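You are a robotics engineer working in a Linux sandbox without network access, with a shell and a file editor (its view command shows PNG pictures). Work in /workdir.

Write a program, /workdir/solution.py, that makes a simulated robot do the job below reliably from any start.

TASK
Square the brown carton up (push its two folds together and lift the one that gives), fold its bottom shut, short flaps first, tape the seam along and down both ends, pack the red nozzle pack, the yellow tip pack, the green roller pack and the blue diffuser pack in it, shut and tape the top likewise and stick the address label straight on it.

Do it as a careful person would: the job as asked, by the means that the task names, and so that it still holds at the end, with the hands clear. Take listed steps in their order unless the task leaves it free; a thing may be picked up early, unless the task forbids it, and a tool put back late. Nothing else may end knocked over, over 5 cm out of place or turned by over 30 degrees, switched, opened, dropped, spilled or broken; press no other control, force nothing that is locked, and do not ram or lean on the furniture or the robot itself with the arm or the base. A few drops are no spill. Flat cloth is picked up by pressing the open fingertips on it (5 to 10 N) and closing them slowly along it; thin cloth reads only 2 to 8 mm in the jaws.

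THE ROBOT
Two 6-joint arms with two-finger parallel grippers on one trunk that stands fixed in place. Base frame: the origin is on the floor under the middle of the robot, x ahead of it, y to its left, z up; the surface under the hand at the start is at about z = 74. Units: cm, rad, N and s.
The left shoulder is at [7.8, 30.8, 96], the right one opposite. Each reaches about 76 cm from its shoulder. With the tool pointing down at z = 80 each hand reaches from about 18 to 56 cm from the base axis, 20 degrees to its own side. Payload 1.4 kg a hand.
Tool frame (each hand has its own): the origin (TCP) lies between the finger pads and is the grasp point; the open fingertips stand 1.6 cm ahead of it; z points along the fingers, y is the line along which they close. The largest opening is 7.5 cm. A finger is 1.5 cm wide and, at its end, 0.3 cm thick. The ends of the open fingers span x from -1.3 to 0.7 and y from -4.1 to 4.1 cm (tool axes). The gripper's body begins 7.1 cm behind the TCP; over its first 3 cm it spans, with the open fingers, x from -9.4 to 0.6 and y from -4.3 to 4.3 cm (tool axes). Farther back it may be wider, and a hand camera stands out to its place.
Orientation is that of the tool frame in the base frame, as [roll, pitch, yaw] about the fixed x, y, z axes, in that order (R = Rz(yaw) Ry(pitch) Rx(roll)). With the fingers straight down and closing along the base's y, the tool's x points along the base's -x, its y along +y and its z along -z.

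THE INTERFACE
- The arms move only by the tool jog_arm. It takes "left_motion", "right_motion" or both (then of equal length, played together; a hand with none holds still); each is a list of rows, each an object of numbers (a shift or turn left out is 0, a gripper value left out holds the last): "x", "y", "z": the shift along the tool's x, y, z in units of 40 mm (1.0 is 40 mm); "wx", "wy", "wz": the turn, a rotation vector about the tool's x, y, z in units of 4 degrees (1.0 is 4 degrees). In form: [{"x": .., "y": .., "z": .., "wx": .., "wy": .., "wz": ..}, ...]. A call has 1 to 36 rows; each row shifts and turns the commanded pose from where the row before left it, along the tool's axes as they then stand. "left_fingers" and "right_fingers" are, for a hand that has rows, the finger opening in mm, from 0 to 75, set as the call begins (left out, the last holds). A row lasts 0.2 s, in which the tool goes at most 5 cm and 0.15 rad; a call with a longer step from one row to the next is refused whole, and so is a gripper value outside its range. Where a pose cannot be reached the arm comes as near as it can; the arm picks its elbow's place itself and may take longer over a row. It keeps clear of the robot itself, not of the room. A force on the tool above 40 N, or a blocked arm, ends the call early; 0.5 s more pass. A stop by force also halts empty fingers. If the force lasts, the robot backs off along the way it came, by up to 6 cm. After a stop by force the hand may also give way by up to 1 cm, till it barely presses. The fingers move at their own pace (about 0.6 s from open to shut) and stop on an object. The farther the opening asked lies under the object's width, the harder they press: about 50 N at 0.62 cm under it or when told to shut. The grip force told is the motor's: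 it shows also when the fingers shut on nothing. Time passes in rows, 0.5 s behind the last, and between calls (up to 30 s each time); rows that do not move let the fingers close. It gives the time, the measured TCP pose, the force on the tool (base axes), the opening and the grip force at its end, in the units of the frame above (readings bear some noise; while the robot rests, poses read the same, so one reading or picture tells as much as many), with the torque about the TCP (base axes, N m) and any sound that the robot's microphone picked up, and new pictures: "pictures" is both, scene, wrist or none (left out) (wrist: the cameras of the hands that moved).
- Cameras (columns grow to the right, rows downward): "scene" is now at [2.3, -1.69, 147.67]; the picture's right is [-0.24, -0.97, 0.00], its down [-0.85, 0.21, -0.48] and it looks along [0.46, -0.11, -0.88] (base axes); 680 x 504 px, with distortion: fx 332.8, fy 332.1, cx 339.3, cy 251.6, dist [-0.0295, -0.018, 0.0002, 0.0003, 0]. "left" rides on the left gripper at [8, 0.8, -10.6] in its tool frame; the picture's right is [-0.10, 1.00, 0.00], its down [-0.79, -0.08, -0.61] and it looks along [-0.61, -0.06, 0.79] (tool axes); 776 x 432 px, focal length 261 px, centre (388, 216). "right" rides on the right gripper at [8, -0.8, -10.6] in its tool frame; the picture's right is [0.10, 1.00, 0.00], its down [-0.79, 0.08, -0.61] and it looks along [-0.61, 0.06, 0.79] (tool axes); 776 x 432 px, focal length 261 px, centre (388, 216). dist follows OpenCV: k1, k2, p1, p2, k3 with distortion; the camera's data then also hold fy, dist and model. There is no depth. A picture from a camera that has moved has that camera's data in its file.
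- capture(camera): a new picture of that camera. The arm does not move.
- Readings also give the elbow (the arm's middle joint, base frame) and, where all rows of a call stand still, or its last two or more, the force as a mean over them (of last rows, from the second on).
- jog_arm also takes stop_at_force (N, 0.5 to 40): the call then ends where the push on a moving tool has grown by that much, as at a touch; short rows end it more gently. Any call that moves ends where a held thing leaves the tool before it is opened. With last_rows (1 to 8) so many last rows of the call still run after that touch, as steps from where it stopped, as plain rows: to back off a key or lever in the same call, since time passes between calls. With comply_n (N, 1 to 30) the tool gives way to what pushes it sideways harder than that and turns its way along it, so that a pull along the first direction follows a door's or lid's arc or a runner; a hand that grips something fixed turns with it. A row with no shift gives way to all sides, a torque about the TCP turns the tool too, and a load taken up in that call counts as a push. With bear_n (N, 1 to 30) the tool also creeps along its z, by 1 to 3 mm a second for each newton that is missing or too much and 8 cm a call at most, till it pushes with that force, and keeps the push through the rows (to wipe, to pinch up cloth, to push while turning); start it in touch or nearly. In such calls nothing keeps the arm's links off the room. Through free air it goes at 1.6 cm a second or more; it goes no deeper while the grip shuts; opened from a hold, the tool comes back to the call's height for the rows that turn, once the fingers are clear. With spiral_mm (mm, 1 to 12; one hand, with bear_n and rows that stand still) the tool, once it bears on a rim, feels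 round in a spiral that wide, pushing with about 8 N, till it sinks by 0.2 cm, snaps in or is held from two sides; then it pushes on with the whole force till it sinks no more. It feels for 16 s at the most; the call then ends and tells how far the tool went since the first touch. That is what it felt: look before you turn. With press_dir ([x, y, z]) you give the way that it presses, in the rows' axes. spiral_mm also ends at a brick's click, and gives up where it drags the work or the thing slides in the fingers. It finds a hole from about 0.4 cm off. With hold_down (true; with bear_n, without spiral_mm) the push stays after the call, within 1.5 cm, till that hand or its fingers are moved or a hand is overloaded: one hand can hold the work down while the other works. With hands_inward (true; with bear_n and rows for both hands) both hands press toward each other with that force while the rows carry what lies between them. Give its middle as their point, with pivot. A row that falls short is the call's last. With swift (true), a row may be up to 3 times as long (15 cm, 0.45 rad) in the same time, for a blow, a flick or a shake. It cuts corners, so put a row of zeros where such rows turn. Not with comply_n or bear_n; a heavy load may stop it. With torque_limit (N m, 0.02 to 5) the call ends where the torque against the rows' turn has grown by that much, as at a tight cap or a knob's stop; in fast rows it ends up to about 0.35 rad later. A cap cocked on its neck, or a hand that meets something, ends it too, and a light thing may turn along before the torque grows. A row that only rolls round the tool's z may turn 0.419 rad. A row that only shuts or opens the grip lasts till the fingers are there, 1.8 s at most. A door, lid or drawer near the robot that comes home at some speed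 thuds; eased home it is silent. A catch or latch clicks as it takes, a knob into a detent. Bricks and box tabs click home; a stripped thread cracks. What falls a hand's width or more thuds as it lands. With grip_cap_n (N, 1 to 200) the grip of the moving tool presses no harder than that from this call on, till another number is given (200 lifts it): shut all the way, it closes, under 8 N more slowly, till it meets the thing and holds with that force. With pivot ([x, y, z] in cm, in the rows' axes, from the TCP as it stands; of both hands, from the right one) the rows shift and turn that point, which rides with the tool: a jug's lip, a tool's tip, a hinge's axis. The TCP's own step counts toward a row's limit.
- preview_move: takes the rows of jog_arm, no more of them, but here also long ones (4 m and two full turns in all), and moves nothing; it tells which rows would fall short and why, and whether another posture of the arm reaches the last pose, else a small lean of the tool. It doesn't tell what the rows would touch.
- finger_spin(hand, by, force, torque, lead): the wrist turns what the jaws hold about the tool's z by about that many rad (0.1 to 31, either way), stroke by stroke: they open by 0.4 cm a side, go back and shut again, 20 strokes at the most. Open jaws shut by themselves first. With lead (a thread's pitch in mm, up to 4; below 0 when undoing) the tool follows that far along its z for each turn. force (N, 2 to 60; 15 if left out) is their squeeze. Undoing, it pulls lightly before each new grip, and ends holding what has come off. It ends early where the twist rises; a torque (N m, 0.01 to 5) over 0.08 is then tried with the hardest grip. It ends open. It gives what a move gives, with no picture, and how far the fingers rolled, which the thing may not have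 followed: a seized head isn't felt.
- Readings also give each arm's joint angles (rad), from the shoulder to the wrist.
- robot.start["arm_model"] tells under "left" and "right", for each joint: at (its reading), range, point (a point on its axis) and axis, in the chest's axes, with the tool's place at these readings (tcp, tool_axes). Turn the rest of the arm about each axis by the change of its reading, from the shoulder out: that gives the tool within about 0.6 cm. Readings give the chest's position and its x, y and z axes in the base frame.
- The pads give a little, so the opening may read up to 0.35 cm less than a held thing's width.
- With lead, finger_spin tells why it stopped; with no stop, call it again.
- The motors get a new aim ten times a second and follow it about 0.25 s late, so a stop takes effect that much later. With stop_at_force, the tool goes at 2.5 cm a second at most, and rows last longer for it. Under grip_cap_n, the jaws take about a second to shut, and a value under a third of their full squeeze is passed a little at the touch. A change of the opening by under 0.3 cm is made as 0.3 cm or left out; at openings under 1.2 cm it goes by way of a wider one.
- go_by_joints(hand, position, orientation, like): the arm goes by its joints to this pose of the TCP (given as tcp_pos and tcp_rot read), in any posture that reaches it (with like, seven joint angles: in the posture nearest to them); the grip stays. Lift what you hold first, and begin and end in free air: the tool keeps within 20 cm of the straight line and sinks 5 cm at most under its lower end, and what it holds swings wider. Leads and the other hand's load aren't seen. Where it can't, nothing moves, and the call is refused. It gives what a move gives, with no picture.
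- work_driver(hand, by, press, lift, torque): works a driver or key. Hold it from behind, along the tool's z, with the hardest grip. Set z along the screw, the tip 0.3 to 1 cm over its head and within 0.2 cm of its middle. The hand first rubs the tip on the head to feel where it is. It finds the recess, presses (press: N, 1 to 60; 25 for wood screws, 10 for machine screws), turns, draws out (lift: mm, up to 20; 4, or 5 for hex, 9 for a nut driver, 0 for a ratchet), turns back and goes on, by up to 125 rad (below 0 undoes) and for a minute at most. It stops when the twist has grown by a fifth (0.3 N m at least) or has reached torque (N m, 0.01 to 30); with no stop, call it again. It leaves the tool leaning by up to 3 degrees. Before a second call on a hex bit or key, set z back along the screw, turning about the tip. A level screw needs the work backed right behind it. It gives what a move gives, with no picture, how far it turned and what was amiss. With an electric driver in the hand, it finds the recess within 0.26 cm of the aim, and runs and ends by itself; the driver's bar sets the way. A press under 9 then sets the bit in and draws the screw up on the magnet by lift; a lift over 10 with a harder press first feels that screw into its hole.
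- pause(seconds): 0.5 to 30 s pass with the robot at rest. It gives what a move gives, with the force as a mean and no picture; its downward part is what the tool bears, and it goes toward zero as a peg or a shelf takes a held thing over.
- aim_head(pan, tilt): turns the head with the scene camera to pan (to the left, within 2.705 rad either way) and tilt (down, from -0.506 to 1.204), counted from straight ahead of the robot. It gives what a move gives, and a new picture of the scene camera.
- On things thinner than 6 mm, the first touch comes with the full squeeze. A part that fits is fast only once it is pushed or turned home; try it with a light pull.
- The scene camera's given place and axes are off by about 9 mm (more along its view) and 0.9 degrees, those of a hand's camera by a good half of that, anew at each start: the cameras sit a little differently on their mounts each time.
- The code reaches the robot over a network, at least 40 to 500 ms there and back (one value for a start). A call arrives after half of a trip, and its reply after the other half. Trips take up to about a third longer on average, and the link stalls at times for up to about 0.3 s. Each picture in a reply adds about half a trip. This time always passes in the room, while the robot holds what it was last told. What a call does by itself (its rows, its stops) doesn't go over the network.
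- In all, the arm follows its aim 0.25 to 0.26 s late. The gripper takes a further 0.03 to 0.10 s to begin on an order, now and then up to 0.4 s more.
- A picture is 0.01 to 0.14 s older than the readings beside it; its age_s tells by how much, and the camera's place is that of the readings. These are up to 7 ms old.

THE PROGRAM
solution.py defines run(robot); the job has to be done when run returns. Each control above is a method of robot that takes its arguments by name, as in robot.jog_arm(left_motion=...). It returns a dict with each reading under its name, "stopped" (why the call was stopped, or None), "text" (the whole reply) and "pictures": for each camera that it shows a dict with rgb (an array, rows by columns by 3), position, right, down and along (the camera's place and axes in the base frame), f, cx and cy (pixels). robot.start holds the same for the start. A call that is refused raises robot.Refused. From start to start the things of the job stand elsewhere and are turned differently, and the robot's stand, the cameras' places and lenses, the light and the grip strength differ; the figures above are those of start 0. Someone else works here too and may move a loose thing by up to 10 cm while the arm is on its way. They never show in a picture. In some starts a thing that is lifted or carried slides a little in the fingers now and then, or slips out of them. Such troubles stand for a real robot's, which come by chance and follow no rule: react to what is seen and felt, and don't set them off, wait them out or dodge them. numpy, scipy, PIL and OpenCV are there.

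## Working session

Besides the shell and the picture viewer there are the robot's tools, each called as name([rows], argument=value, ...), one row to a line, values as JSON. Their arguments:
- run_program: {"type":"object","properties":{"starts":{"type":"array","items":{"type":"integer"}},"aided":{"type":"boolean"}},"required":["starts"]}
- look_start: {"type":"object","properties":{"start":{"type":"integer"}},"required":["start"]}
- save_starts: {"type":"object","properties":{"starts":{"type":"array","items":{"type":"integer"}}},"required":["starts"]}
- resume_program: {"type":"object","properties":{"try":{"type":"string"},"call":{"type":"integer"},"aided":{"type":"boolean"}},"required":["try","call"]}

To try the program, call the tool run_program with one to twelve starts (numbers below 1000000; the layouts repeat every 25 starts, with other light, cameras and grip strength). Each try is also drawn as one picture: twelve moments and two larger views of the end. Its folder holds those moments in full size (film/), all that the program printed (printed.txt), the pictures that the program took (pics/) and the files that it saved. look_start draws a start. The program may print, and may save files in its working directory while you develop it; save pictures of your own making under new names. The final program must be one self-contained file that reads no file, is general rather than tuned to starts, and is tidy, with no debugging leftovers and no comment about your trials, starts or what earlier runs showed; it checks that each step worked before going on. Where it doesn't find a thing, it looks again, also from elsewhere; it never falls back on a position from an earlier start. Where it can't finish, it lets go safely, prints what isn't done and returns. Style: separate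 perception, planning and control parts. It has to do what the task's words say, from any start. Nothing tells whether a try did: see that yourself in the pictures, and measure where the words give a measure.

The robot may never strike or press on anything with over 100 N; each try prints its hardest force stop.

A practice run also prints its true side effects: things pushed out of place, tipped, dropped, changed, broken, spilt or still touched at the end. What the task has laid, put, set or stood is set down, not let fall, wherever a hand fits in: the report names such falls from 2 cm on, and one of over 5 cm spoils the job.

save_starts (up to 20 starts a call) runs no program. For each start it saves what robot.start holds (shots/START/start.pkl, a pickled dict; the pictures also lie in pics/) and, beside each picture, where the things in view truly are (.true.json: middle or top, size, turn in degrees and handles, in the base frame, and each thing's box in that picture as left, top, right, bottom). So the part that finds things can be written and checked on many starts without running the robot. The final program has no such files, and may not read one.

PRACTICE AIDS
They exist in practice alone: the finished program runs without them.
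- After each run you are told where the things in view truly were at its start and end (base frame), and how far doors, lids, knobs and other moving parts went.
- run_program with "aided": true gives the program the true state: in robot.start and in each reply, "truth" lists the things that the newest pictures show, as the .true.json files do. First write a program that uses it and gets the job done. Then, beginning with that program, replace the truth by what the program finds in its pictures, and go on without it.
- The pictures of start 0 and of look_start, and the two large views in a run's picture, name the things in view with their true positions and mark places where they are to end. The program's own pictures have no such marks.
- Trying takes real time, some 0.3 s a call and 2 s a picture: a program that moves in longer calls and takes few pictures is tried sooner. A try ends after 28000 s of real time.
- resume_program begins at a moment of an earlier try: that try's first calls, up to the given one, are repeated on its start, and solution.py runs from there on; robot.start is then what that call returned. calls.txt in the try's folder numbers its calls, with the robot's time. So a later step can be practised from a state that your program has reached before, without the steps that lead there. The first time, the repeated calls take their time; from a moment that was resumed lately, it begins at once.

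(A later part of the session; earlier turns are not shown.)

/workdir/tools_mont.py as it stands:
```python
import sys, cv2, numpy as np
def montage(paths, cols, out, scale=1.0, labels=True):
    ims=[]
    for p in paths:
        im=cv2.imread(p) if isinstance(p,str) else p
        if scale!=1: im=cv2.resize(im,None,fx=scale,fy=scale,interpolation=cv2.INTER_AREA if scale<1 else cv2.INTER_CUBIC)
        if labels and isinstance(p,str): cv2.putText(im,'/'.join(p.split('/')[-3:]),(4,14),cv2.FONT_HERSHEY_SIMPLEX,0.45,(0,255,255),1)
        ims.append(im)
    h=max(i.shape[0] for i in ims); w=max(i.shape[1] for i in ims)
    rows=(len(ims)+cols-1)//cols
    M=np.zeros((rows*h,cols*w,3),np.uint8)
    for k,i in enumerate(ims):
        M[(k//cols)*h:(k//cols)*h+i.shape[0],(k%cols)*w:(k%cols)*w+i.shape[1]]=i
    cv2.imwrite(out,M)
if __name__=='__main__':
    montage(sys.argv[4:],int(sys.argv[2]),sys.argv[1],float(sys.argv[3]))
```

View /workdir/v/m.png

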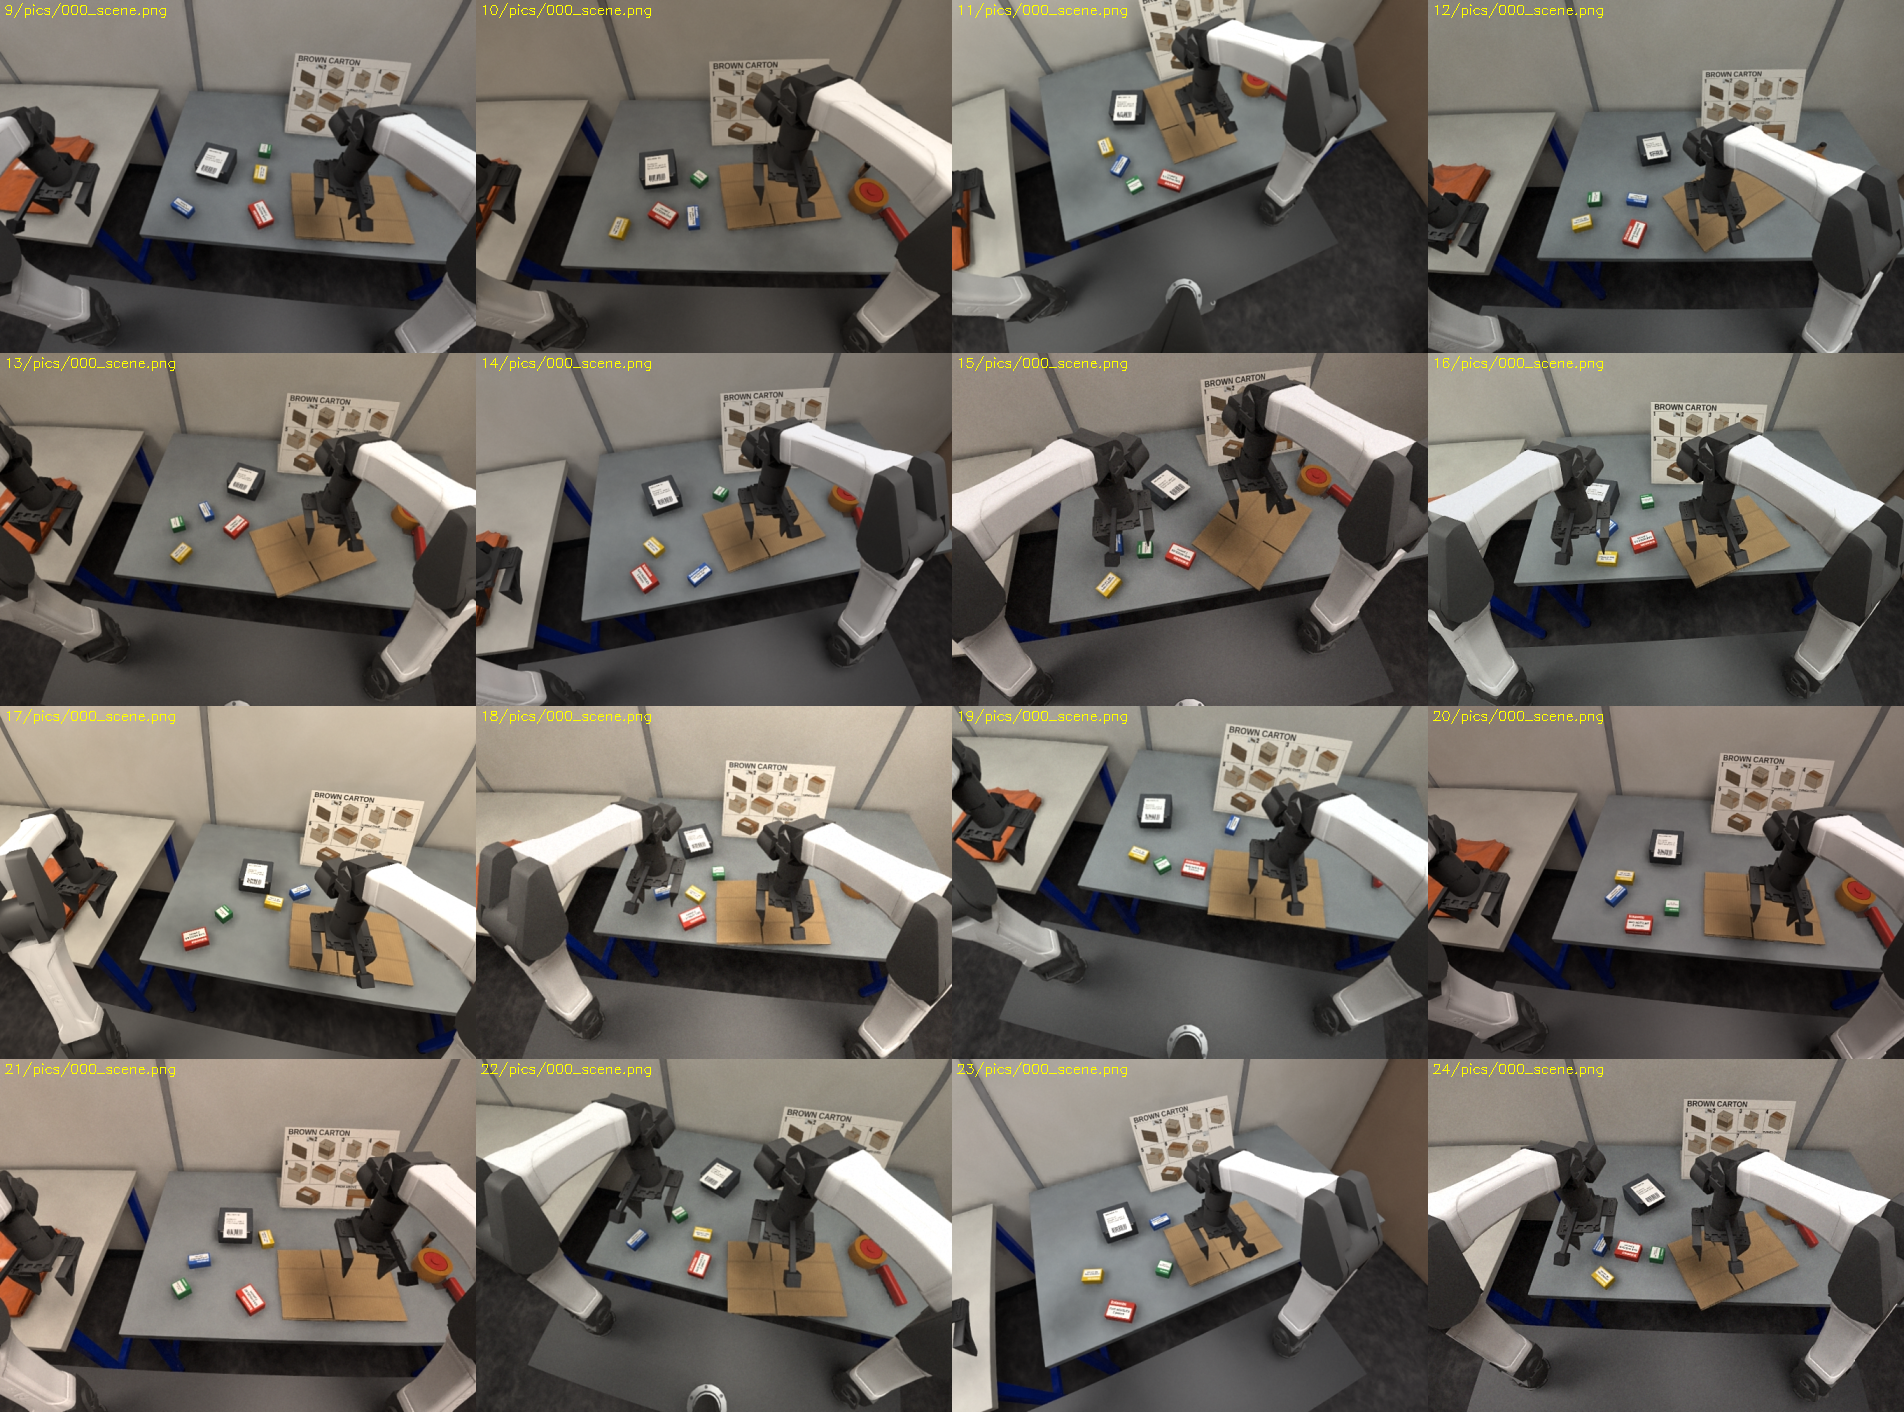

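```bash
mkdir -p /workdir/dev && cd /workdir && cat > dev/kin.py <<'EOF'
import math
import numpy as np
import cv2
from scipy.spatial.transform import Rotation as Rot

UP = np.array([0.0, 0.0, 1.0])


def unit(v):
    v = np.asarray(v, float)
    return v / np.linalg.norm(v)


def rot(axis, deg):
    return Rot.from_rotvec(unit(axis) * math.radians(deg)).as_matrix()


def rot_z(deg):
    return rot(UP, deg)


def tool_axes(z, x):
    """Tool orientation with the fingers along z and the camera's side towards x."""
    z = unit(z)
    x = unit(np.asarray(x, float) - z * np.dot(x, z))
    return np.column_stack([x, np.cross(z, x), z])


def angle_between(Ra, Rb):
    return math.degrees(Rot.from_matrix(Ra.T @ Rb).magnitude())


# Link lengths of an arm (cm) and its joint limits (rad).
SHOULDER_Z, SHOULDER_OUT, UPPER, FORE, FORE_BEND, WRIST, HAND, CRANK = 96.02, 2.0, 26.4, 25.225, 0.24, 7.39, 16.64, 4.4
JOINT_LOW = np.array([-2.583, -1.536, 0.035, -1.536, 0.035, -2.059])
JOINT_HIGH = np.array([3.019, 2.059, 3.054, 1.536, 3.107, 2.059])
MIRROR = {"left": -1.0, "right": 1.0}


def solve_joints(side, p, R):
    """Joint angles for a tool pose and how far (rad) the tightest joint stays within its limits."""
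    m = MIRROR[side]
    w = np.asarray(p, float) - HAND * R[:, 2] - CRANK * R[:, 0] - np.array([6.01, -30.0 * m, SHOULDER_Z])
    pan = math.atan2(w[1], w[0])
    c, s = math.cos(pan), math.sin(pan)
    L = np.array([[c, s, 0], [-s, c, 0], [0, 0, 1.0]]) @ R
    bend = math.asin(max(-1.0, min(1.0, -L[1, 2])))
    pitch = math.atan2(L[0, 2], L[2, 2])
    if pitch < -1.0:
        pitch += 2 * math.pi
    roll = math.atan2(L[1, 0], L[1, 1])
    r = math.hypot(w[0], w[1]) - SHOULDER_OUT - WRIST * math.sin(pitch)
    h = w[2] - WRIST * math.cos(pitch)
    d = math.hypot(r, h)
    cos_elbow = (d * d - UPPER ** 2 - FORE ** 2) / (2 * UPPER * FORE)
    elbow = math.acos(max(-1.0, min(1.0, cos_elbow)))
    lift = math.atan2(r, h) - math.atan2(FORE * math.sin(elbow), UPPER + FORE * math.cos(elbow))
    q = np.array([m * pan, lift, elbow + FORE_BEND, pitch - lift - elbow - FORE_BEND, math.pi / 2 + m * bend, m * roll])
    margin = min((q - JOINT_LOW).min(), (JOINT_HIGH - q).min(), (UPPER + FORE - d) / 12.0)
    return q, margin
EOF
python3 - <<'EOF'
import sys,pickle; sys.path.insert(0,'/workdir/dev')
from kin import *
for s in [0,1,4,15,22]:
    st=pickle.load(open(f'/workdir/shots/{s}/start.pkl','rb'))
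    for side in ['left','right']:
        R=Rot.from_euler('xyz',st[side+'_tcp_rot']).as_matrix()
        q,m=solve_joints(side,st[side+'_tcp_pos'],R)
        print(s,side,np.round(q,3),st[side+'_joint angles'],round(m,2), st[side+'_tcp_pos'], st['chest position'])
EOF
```

```text
0 left [-0.397  0.102  1.824  1.215  1.579 -0.396] [-0.396, 0.101, 0.0, 1.824, 1.215, 1.58, -0.396] 0.32 [29.01, 41.65, 95.38] [0.01, 0.01, 96.02]
0 right [0.223 0.156 1.574 1.41  1.567 0.225] [0.223, 0.157, 0.0, 1.574, 1.41, 1.567, 0.225] 0.13 [32.09, -23.01, 100.09] [0.01, 0.01, 96.02]
1 left [0.358 0.349 1.512 1.28  1.566 0.36 ] [0.358, 0.349, 0.0, 1.511, 1.281, 1.566, 0.36] 0.26 [35.52, 17.21, 95.53] [-0.01, 0.0, 96.0]
1 right [0.533 0.262 1.629 1.263 1.568 0.531] [0.532, 0.262, 0.0, 1.628, 1.264, 1.569, 0.532] 0.27 [30.6, -12.85, 95.52] [-0.01, 0.0, 96.0]
4 left [0.474 0.158 1.649 1.333 1.567 0.475] [0.473, 0.157, 0.0, 1.649, 1.333, 1.566, 0.475] 0.2 [29.55, 15.59, 98.16] [0.01, 0.0, 95.99]
4 right [0.523 0.243 1.65  1.251 1.567 0.522] [0.524, 0.243, 0.0, 1.649, 1.25, 1.567, 0.522] 0.28 [30.54, -13.25, 95.56] [0.01, 0.0, 95.99]
15 left [0.624 0.422 1.413 1.319 1.57  0.623] [0.625, 0.422, 0.0, 1.412, 1.319, 1.569, 0.621] 0.22 [32.22, 7.92, 95.53] [-0.0, 0.0, 95.98]
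15 right [0.271 0.219 1.522 1.397 1.567 0.272] [0.271, 0.22, 0.0, 1.52, 1.398, 1.566, 0.272] 0.14 [33.38, -21.11, 99.49] [-0.0, 0.0, 95.98]
22 left [0.22  0.147 1.611 1.388 1.571 0.219] [0.22, 0.148, 0.0, 1.609, 1.388, 1.571, 0.22] 0.15 [31.83, 23.27, 99.45] [0.0, 0.01, 96.02]
22 right [0.747 0.267 1.372 1.495 1.573 0.746] [0.747, 0.267, 0.0, 1.372, 1.496, 1.573, 0.745] 0.04 [26.57, -6.92, 101.73] [0.0, 0.01, 96.02]
```

```bash
cd /workdir && cat > dev/cam.py <<'EOF'
class View:
    """One picture with its camera model."""

    def __init__(self, pic):
        self.rgb = np.asarray(pic["rgb"]) if "rgb" in pic else None
        self.pos = np.array(pic["position"], float)
        axes = np.column_stack([pic["right"], pic["down"], pic["along"]]).astype(float)
        self.R = Rot.from_matrix(axes).as_matrix()
        self.K = np.array([[pic["f"], 0, pic["cx"]], [0, pic.get("fy", pic["f"]), pic["cy"]], [0, 0, 1.0]])
        self.dist = np.array(pic.get("dist", np.zeros(5)), float)

    def project(self, pts):
        c = (np.asarray(pts, float) - self.pos) @ self.R
        z = np.maximum(c[..., 2], 1e-3)
        x, y = c[..., 0] / z, c[..., 1] / z
        k1, k2, p1, p2, k3 = self.dist
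        r2 = np.minimum(x * x + y * y, 2.5)
        g = 1 + r2 * (k1 + r2 * (k2 + r2 * k3))
        xd = x * g + 2 * p1 * x * y + p2 * (r2 + 2 * x * x)
        yd = y * g + p1 * (r2 + 2 * y * y) + 2 * p2 * x * y
        return np.stack([self.K[0, 0] * xd + self.K[0, 2], self.K[1, 1] * yd + self.K[1, 2]], -1)

    def rays(self, px):
        px = np.asarray(px, float)
        n = cv2.undistortPoints(px.reshape(-1, 1, 2), self.K, self.dist).reshape(-1, 2)
        return (np.column_stack([n, np.ones(len(n))]) @ self.R.T).reshape(px.shape[:-1] + (3,))

    def at_height(self, px, z):
        d = self.rays(px)
        return self.pos + d * ((z - self.pos[2]) / d[..., 2])[..., None]
EOF
python3 - <<'EOF'
import sys,pickle; sys.path.insert(0,'/workdir/dev')
from kin import *
exec(open('/workdir/dev/cam.py').read())
st=pickle.load(open('/workdir/shots/1/start.pkl','rb'))
v=View(st['pictures']['scene'])
for px in [(365,172),(505,175),(158,322),(655,338),(590,138),(195,130)]:
    print(px,v.at_height(np.array(px,float),74).round(1))
print(v.pos)
EOF
```

```text
(365, 172) [85.4 -4.9 74. ]
(505, 175) [ 86. -50.  74.]
(158, 322) [32.3 44.4 74. ]
(655, 338) [ 31.9 -73.9  74. ]
(590, 138) [107.6 -87.   74. ]
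(195, 130) [105.7  56.4  74. ]
[  3.26   0.29 148.42]
```

```bash
cd /workdir && cat > dev/ctl0.py <<'EOF'
class Rig:
    def __init__(self, robot):
        self.robot = robot
        self.last = robot.start
        self.cmd = {s: self.pose(s) for s in MIRROR}

    def pose(self, side):
        return (np.array(self.last[side + "_tcp_pos"], float), Rot.from_euler("xyz", self.last[side + "_tcp_rot"]).as_matrix())

    def rows(self, start, poses):
        p, R = start
        out = []
        for q, Q in poses:
            d = R.T @ (q - p) / 4.0
            w = np.degrees(Rot.from_matrix(R.T @ Q).as_rotvec()) / 4.0
            out.append(dict(zip(("x", "y", "z", "wx", "wy", "wz"), map(float, np.r_[d, w]))))
            p, R = q, Q
        return out

    def line(self, a, b, n):
        w = Rot.from_matrix(a[1].T @ b[1]).as_rotvec()
        return [(a[0] + (b[0] - a[0]) * t, a[1] @ Rot.from_rotvec(w * t).as_matrix()) for t in np.arange(1, n + 1) / n]

    def go(self, step=3.0, grip={}, opts={}, **goals):
        n = 1
        for s, g in goals.items():
            a = self.cmd[s]
            n = max(n, int(np.linalg.norm(g[0] - a[0]) / step) + 1, int(angle_between(a[1], g[1]) / 8) + 1)
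        kw = dict(opts)
        for s, g in goals.items():
            g = (np.array(g[0], float), g[1])
            kw[s + "_motion"] = self.rows(self.cmd[s], self.line(self.cmd[s], g, n))
            self.cmd[s] = g
        for s, v in grip.items():
            kw[s + "_fingers"] = v
        self.last = self.robot.jog_arm(**kw)
        for s in goals:
            p, R = self.pose(s)
            print(s, 'goal', self.cmd[s][0].round(2), 'err', (p - self.cmd[s][0]).round(2), np.degrees(Rot.from_matrix(R @ self.cmd[s][1].T).as_rotvec()).round(1), 'F', self.last[s + '_contact_force'], self.last['stopped'], 't', self.last['time_s'], 'm', round(solve_joints(s, *self.cmd[s])[1], 2))
        return self.last


def pitched(pitch, yaw=0.0):
    """pitch: degrees the fingers lean forward from straight down."""
    return rot_z(yaw) @ rot([0, 1, 0], -pitch) @ np.diag([-1.0, 1, -1])
EOF
cat > dev/e1.py <<'EOF'
def run(robot):
    r = Rig(robot)
    A=np.array
    r.go(left=(A([30,45,100.]),pitched(0,20)), right=(A([30,-45,100.]),pitched(0,-20)))
    print(r.last['text'])
    r.go(left=(A([12,60,100.]),pitched(0,70)), right=(A([12,-60,100.]),pitched(0,-70)))
    x=robot.capture(camera='scene'); print(x.keys()); print(x['text']); 
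    r.go(left=(A([30,45,100.]),pitched(0,20)), right=(A([30,-45,100.]),pitched(0,-20)))
    r.go(right=(A([60,-28,96.]),pitched(30,0)), opts=dict(pictures='wrist'))
    r.go(right=(A([68,-18,100.]),pitched(40,10)), opts=dict(pictures='wrist'))
    r.go(right=(A([68,-38,100.]),pitched(40,-5)), opts=dict(pictures='wrist'))
    r.go(right=(A([69,-18,88.]),pitched(35,10)), opts=dict(pictures='wrist'))
    r.go(right=(A([69,-38,88.]),pitched(35,-5)), opts=dict(pictures='wrist'))
    r.go(right=(A([50,-45,95.]),pitched(0,-15)), opts=dict(pictures='wrist'))
    r.go(right=(A([50,-52,88.]),pitched(0,-15)), opts=dict(pictures='wrist'))
    r.go(left=(A([50,15,92.]),pitched(10,-10)), opts=dict(pictures='wrist'))
    print(r.last['text'])
    print(r.last.get('truth'))
EOF
cat dev/kin.py dev/cam.py dev/ctl0.py dev/e1.py > solution.py
```

```text
(no output)
```

run_program(starts=[1], aided=true)

```text
start 1: the program ran to its end; ended at 25 s after 12 calls; force stops 0; side effects: none; picture: runs/003_start1/film.png
truly, at the start (base frame, cm): brown carton middle [51.5, -12.5, 74.2], turned -90.0 degrees; red nozzle pack middle [38.6, 6.5, 75.5], turned 79.0 degrees; brown carton inside top [47.0, -12.5, 81.8], turned -90.0 degrees; yellow tip pack middle [55.0, 19.5, 75.4], turned 113.0 degrees; green roller pack middle [53.9, 2.6, 75.6], turned 44.0 degrees; blue diffuser pack middle [39.2, 27.7, 75.5], turned 110.0 degrees; address label middle [69.0, 13.0, 81.5], turned -90.0 degrees; brown carton left bottom flap middle [43.0, -9.0, 74.8], turned to 0.0 degrees (shut 90.0, open 0.0); brown carton front bottom flap middle [42.6, -12.5, 74.2], turned to 0.0 degrees (shut 90.0, open 0.0); brown carton back bottom flap middle [42.6, -27.5, 75.1],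 turned to 0.0 degrees (shut 90.0, open 0.0); brown carton left wall middle [51.5, -9.0, 74.8], turned to 2.0 degrees (shut 90.0, open 0.0); brown carton back wall middle [51.5, -27.5, 75.1], turned to 178.0 degrees (shut 90.0, open 0.0); brown carton left top flap middle [60.0, -9.0, 74.8], turned to 0.0 degrees (shut 90.0, open 0.0); brown carton front top flap middle [60.4, -12.5, 74.2], turned to 0.0 degrees (shut 90.0, open 0.0); brown carton back top flap middle [60.4, -27.5, 75.1], turned to 0.0 degrees (shut 90.0, open 0.0); label feeder middle [71.6, 13.0, 77.7], turned -90.0 degrees
truly, at the end (base frame, cm): brown carton middle [51.5, -12.5, 74.2], turned -90.0 degrees; red nozzle pack middle [38.6, 6.5, 75.5], turned 79.0 degrees; brown carton inside top [47.0, -12.5, 81.8], turned -90.0 degrees; yellow tip pack middle [55.0, 19.5, 75.4], turned 113.0 degrees; green roller pack middle [53.9, 2.6, 75.6], turned 44.0 degrees; blue diffuser pack middle [39.2, 27.7, 75.5], turned 110.0 degrees; address label middle [69.0, 13.0, 81.5], turned -90.0 degrees; red tape gun middle [53.9, -53.6, 76.9], turned 10.0 degrees; label feeder middle [71.6, 13.0, 77.7], turned -90.0 degrees; brown carton right bottom flap middle [43.0, -31.0, 74.4], turned to -0.0 degrees (shut 90.0, open 0.0); brown carton right wall middle [51.5, -31.0, 74.4], turned to 2.0 degrees (shut 90.0, open 0.0); brown carton left wall middle [51.5, -9.0, 74.8], turned to 2.0 degrees (shut 90.0, open 0.0); brown carton left bottom flap middle [43.0, -9.0, 74.8], turned to 0.0 degrees (shut 90.0, open 0.0); brown carton back bottom flap middle [42.6, -27.5, 75.1], turned to 0.0 degrees (shut 90.0, open 0.0); brown carton left top flap middle [60.0, -9.0, 74.8], turned to 0.0 degrees (shut 90.0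, open 0.0); brown carton back wall middle [51.5, -27.5, 75.1], turned to 178.0 degrees (shut 90.0, open 0.0)
truly, parts that move: brown carton left bottom flap turns from 90 (shut) to 0 (open) degrees: 0 at the start, 0 to 0 on the way, 0 at the end; brown carton front bottom flap turns from 90 (shut) to 0 (open) degrees: 0 at the start, 0 to 0 on the way, 0 at the end; brown carton back bottom flap turns from 90 (shut) to 0 (open) degrees: 0 at the start, 0 to 0 on the way, 0 at the end; brown carton left wall turns from 90 (shut) to 0 (open) degrees: 2 at the start, 2 to 2 on the way, 2 at the end; brown carton back wall turns from 90 (shut) to 0 (open) degrees: 178 at the start, 178 to 178 on the way, 178 at the end; brown carton left top flap turns from 90 (shut) to 0 (open) degrees: 0 at the start, 0 to 0 on the way, 0 at the end; brown carton front top flap turns from 90 (shut) to 0 (open) degrees: 0 at the start, 0 to 0 on the way, 0 at the end; brown carton back top flap turns from 90 (shut) to 0 (open) degrees: 0 at the start, 0 to 0 on the way, 0 at the end
me': 'red nozzle pack', 'centre': [38.6, 6.5, 75.5], 'size': [8.0, 5.4, 3.0], 'yaw': 79.0, 'tilt': 0, 'foot_top_z': [74.0, 77.0]}, {'name': 'brown carton inside', 'top': [47.0, -12.5, 81.8], 'size': [20.8, 13.8], 'yaw': -90.0}, {'name': 'yellow tip pack', 'centre': [55.0, 19.5, 75.4], 'size': [6.2, 4.2, 2.8], 'yaw': 113.0, 'tilt': 0, 'foot_top_z': [74.0, 76.8]}, {'name': 'green roller pack', 'centre': [53.9, 2.6, 75.6], 'size': [4.6, 4.6, 3.2], 'yaw': 44.0, 'tilt': 0, 'foot_top_z': [74.0, 77.2]}, {'name': 'blue diffuser pack', 'centre': [39.2, 27.7, 75.5], 'size': [7.2, 3.6, 3.0], 'yaw': 110.0, 'tilt': 0, 'foot_top_z': [74.0, 77.0]}, {'name': 'address label', 'centre': [69.0, 13.0, 81.5], 'size': [7.6, 11.4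, 0.0], 'yaw': -90.0, 'tilt': 0, 'foot_top_z': [81.4, 81.6]}, {'name': 'red tape gun', 'centre': [53.9, -53.6, 76.9], 'size': [30.7, 12.5, 5.8], 'yaw': 10.0, 'tilt': 0, 'foot_top_z': [74.0, 79.8], 'handles': [[45.0, -56.9, 76.9]]}, {'name': 'label feeder', 'centre': [71.6, 13.0, 77.7], 'size': [12.0, 11.8, 7.5], 'yaw': -90.0, 'tilt': 0, 'foot_top_z': [74.0, 81.5]}, {'name': 'brown carton right bottom flap', 'centre': [43.0, -31.0, 74.4], 'handles': [[40.0, -28.6, 74.4]], 'moves': 'turns', 'axis': [0.0, 1.0, -0.03], 'pivot': [46.8, -31.0, 74.4], 'now': -0.0, 'shut_open': [90.0, 0.0]}, {'name': 'brown carton right wall', 'centre': [51.5, -31.0, 74.4], 'moves': 'turns', 'axis': [-1.0, 0.0, 0.0], 'pivot': [51.5, -23.5, 74.3], 'now': 2.0, 'shut_open': [90.0, 0.0]}, {'name': 'brown carton left wall', 'centre': [51.5, -9.0, 74.8], 'moves': 'turns', 'axis': [-1.0, 0.0, 0.0], 'pivot': [51.5, -16.5, 74.9], 'now': 2.0, 'shut_open': [90.0, 0.0]}, {'name': 'brown carton left bottom flap', 'centre': [43.0, -9.0, 74.8], 'handles': [[40.0, -11.4, 74.9]], 'moves': 'turns', 'axis': [0.0, -1.0, 0.03], 'pivot': [46.8, -9.0, 74.8], 'now': 0.0, 'shut_open': [90.0, 0.0]}, {'name': 'brown carton back bottom flap', 'centre': [42.6, -27.5, 75.1], 'handles': [[39.6, -31.1, 75.1]], 'moves': 'turns', 'axis': [0.0, -1.0, 0.0], 'pivot': [46.4, -27.5, 75.1], 'now': 0.0, 'shut_open': [90.0, 0.0]}, {'name': 'brown carton left top flap', 'centre': [60.0, -9.0, 74.8], 'handles': [[63.0, -9.0, 74.8]], 'moves': 'turns', 'axis': [0.0, 1.0, -0.03], 'pivot': [56.2, -9.0, 74.8], 'now': 0.0, 'shut_open': [90.0, 0.0]}, {'name': 'brown carton back wall', 'centre': [51.5, -27.5, 75.1], 'moves': 'turns', 'axis': [-1.0, 0.0, 0.0], 'pivot': [51.5, -38.5, 74.9], 'now': 178.0, 'shut_open': [90.0, 0.0]}]
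```

```bash
cd /workdir; ls runs/003_start1 runs/003_start1/pics runs/003_start1/film; cut -c1-220 runs/003_start1/printed.txt | head -70; cat runs/003_start1/calls.txt | cut -c1-200
```

```text
runs/003_start1:
calls.txt
film
film.png
pics
printed.txt
solution.py

runs/003_start1/film:
00_0s.png
01_5s.png
02_5s.png
03_5s.png
04_5s.png
05_10s.png
06_10s.png
07_16s.png
08_16s.png
09_21s.png
10_21s.png
11_25s.png

runs/003_start1/pics:
000_left.json
000_left.png
000_right.json
000_right.png
000_scene.json
000_scene.png
004_scene.json
004_scene.png
006_right.json
006_right.png
008_right.json
008_right.png
009_right.json
009_right.png
010_right.json
010_right.png
012_right.json
012_right.png
013_right.json
013_right.png
014_right.json
014_right.png
016_left.json
016_left.png
left goal [ 30.  45. 100.] err [-0.04  0.01 -0.14] [ 0.1 -0.3  0.1] F [0.0, -0.9, -1.2] None t 2.8 m 0.12
right goal [ 30. -45. 100.] err [ 0.06 -0.1  -0.08] [-0.3  0.  -0. ] F [-1.8, 2.3, -2.0] None t 2.8 m 0.12
time_s: 2.8
left_tcp_pos: [29.96, 45.01, 99.86]
left_tcp_rot: [-3.142, 0.005, -2.791]
left_contact_force: [0.0, -0.9, -1.2]
left_wrist_torque: [0.04, 0.0, 0.02]
left_finger_gap: 7.49
left_grasp_force: 0.0
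left_joint angles: [-0.532, 0.204, 0.0, 1.525, 1.407, 1.571, -0.182]
left_elbow: [12.29, 33.7, 121.91]
right_tcp_pos: [30.06, -45.1, 99.92]
right_tcp_rot: [-3.136, 0.002, 2.792]
right_contact_force: [-1.8, 2.3, -2.0]
right_wrist_torque: [-0.02, -0.03, -0.03]
right_finger_gap: 7.49
right_grasp_force: 0.0
right_joint angles: [-0.531, 0.211, 0.0, 1.515, 1.414, 1.576, -0.182]
right_elbow: [12.49, -33.81, 121.79]
left joints allow a turn about the tool's z of: [1.92, -2.269]
right joints allow a turn about the tool's z of: [2.269, -1.92]
chest position: [-0.01, 0.0, 96.0]
chest axes: [[1.0, 0.0, 0.0], [0.0, 1.0, 0.0], [0.0, 0.0, 1.0]]
head pan, tilt: [0.037, 0.97]
left goal [ 12.  60. 100.] err [-0.23 -0.14 -0.03] [-0. -0. -0.] F [-1.1, -5.1, -3.0] None t 5.0 m 0.09
right goal [ 12. -60. 100.] err [ 0.06 -0.02  0.07] [-0.2  0.   0. ] F [1.2, -2.5, -0.1] None t 5.0 m 0.09
dict_keys(['stopped', 'text', 'taken', 'truth', 'pictures'])
taken
left goal [ 30.  45. 100.] err [ 0.01 -0.15 -0.04] [-0.1  0.1  0.1] F [-3.5, -2.2, -3.0] None t 7.5 m 0.12
right goal [ 30. -45. 100.] err [-0.32  0.05 -0.08] [ 0.1 -0.3 -0.1] F [-0.2, -0.1, -0.3] None t 7.5 m 0.12
right goal [ 60. -28.  96.] err [-0.12 -0.25 -0.13] [ 0.4  0.3 -0.2] F [-9.0, -1.1, -2.8] None t 10.4 m 0.18
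right goal [ 68. -18. 100.] err [-5.15 -6.26 -3.97] [-0.8  8.3 -6.1] F [3.2, -0.1, -1.2] None t 11.6 m -0.3
right goal [ 68. -38. 100.] err [-7.16 -6.35 -2.2 ] [-0.6  5.8 -6.3] F [-8.9, 2.4, -3.9] None t 13.6 m -0.25
right goal [ 69. -18.  88.] err [-6.45 -6.45 -2.39] [-0.5  6.4 -5.9] F [-10.0, -1.6, -0.8] None t 15.8 m -0.19
right goal [ 69. -38.  88.] err [-8.25 -6.23 -1.86] [-0.5  5.6 -6.4] F [-3.6, 0.6, 0.0] None t 17.8 m -0.14
right goal [ 50. -45.  95.] err [-6.79 -3.59 -1.46] [-1.   2.8 -5.4] F [0.8, -0.6, -0.3] None t 20.0 m -0.23
right goal [ 50. -52.  88.] err [-7.61 -3.63 -0.84] [-1.   2.4 -5.3] F [6.2, -2.3, 0.4] None t 21.4 m -0.19
left goal [50. 15. 92.] err [ 0.2  -0.21  0.06] [-0.2 -0.   0.2] F [-5.8, 2.3, -2.9] None t 24.6 m 0.21
time_s: 24.6
left_tcp_pos: [50.2, 14.79, 92.06]
left_tcp_rot: [-3.138, 0.176, 2.972]
left_contact_force: [-5.8, 2.3, -2.9]
left_wrist_torque: [0.01, -0.07, -0.03]
left_finger_gap: 7.49
left_grasp_force: 0.1
left_joint angles: [0.326, 0.848, 0.0, 0.841, 1.278, 1.595, 0.154]
left_elbow: [26.7, 22.99, 113.5]
right_tcp_pos: [42.41, -55.61, 87.11]
right_tcp_rot: [-3.112, -0.036, 2.785]
right_contact_force: [-1.6, 0.1, -0.1]
right_wrist_torque: [0.01, -0.01, 0.0]
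right_finger_gap: 7.49
right_grasp_force: 0.0
right_joint angles: [-0.576, 1.002, 0.0, 0.78, 1.389, 1.607, -0.222]
right_elbow: [26.3, -43.19, 110.2]
left joints allow a turn about the tool's z of: [2.269, -1.92]
chest position: [-0.01, 0.0, 96.0]
chest axes: [[1.0, 0.0, 0.0], [0.0, 1.0, 0.0], [0.0, 0.0, 1.0]]
head pan, tilt: [0.037, 0.97]
[{'name': 'brown carton', 'centre': [51.5, -12.5, 74.2], 'size': [22.0, 10.1, 0.4], 'yaw': -90.0, 'tilt': 0, 'foot_top_z': [74.0, 74.3]}, {'name': 'red nozzle pack', 'centre': [38.6, 6.5, 75.5], 'size': [8.0, 5.4, 3.0], 
1 2.8 s jog_arm
2 5.0 s jog_arm
3 5.1 s capture
4 7.5 s jog_arm
5 10.4 s jog_arm
6 11.6 s jog_arm
7 13.6 s jog_arm
8 15.8 s jog_arm
9 17.8 s jog_arm
10 20.0 s jog_arm
11 21.4 s jog_arm
12 24.6 s jog_arm
```

View /workdir/runs/003_start1/film.png

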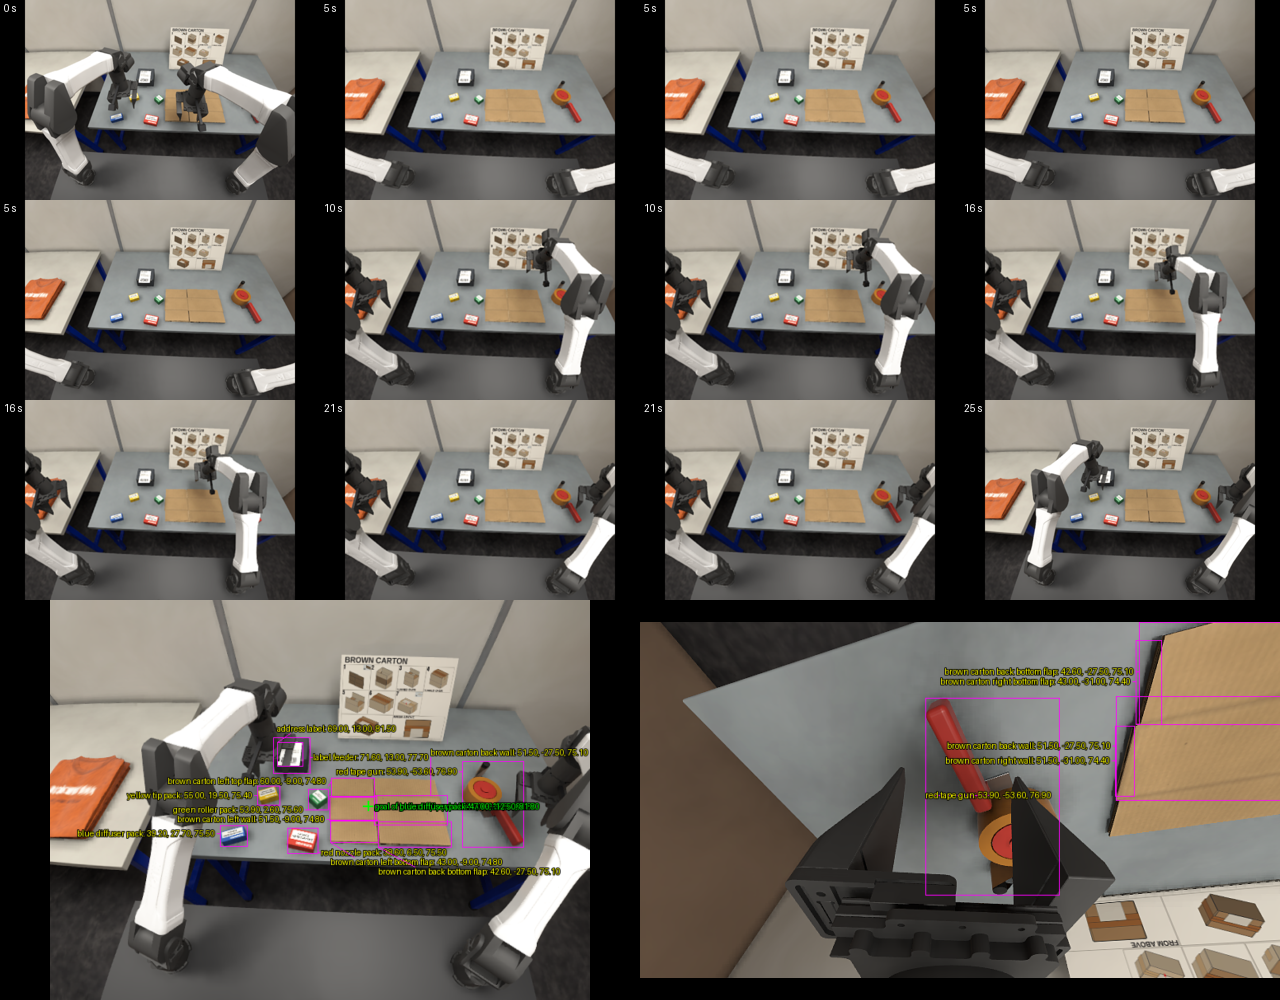

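```bash
cd /workdir; python3 - <<'EOF'
import cv2
from tools_mont import montage
d='runs/003_start1/pics/'
ims=[cv2.rotate(cv2.imread(d+f),cv2.ROTATE_180) for f in ['006_right.png','008_right.png','010_right.png','013_right.png','014_right.png','016_left.png']]
montage(ims,2,'v/m.png',1.2)
im=cv2.imread(d+'004_scene.png')
cv2.imwrite('v/a.png',cv2.resize(im[50:340,340:660],None,fx=4,fy=4,interpolation=cv2.INTER_CUBIC))
EOF
```

```text
(no output)
```

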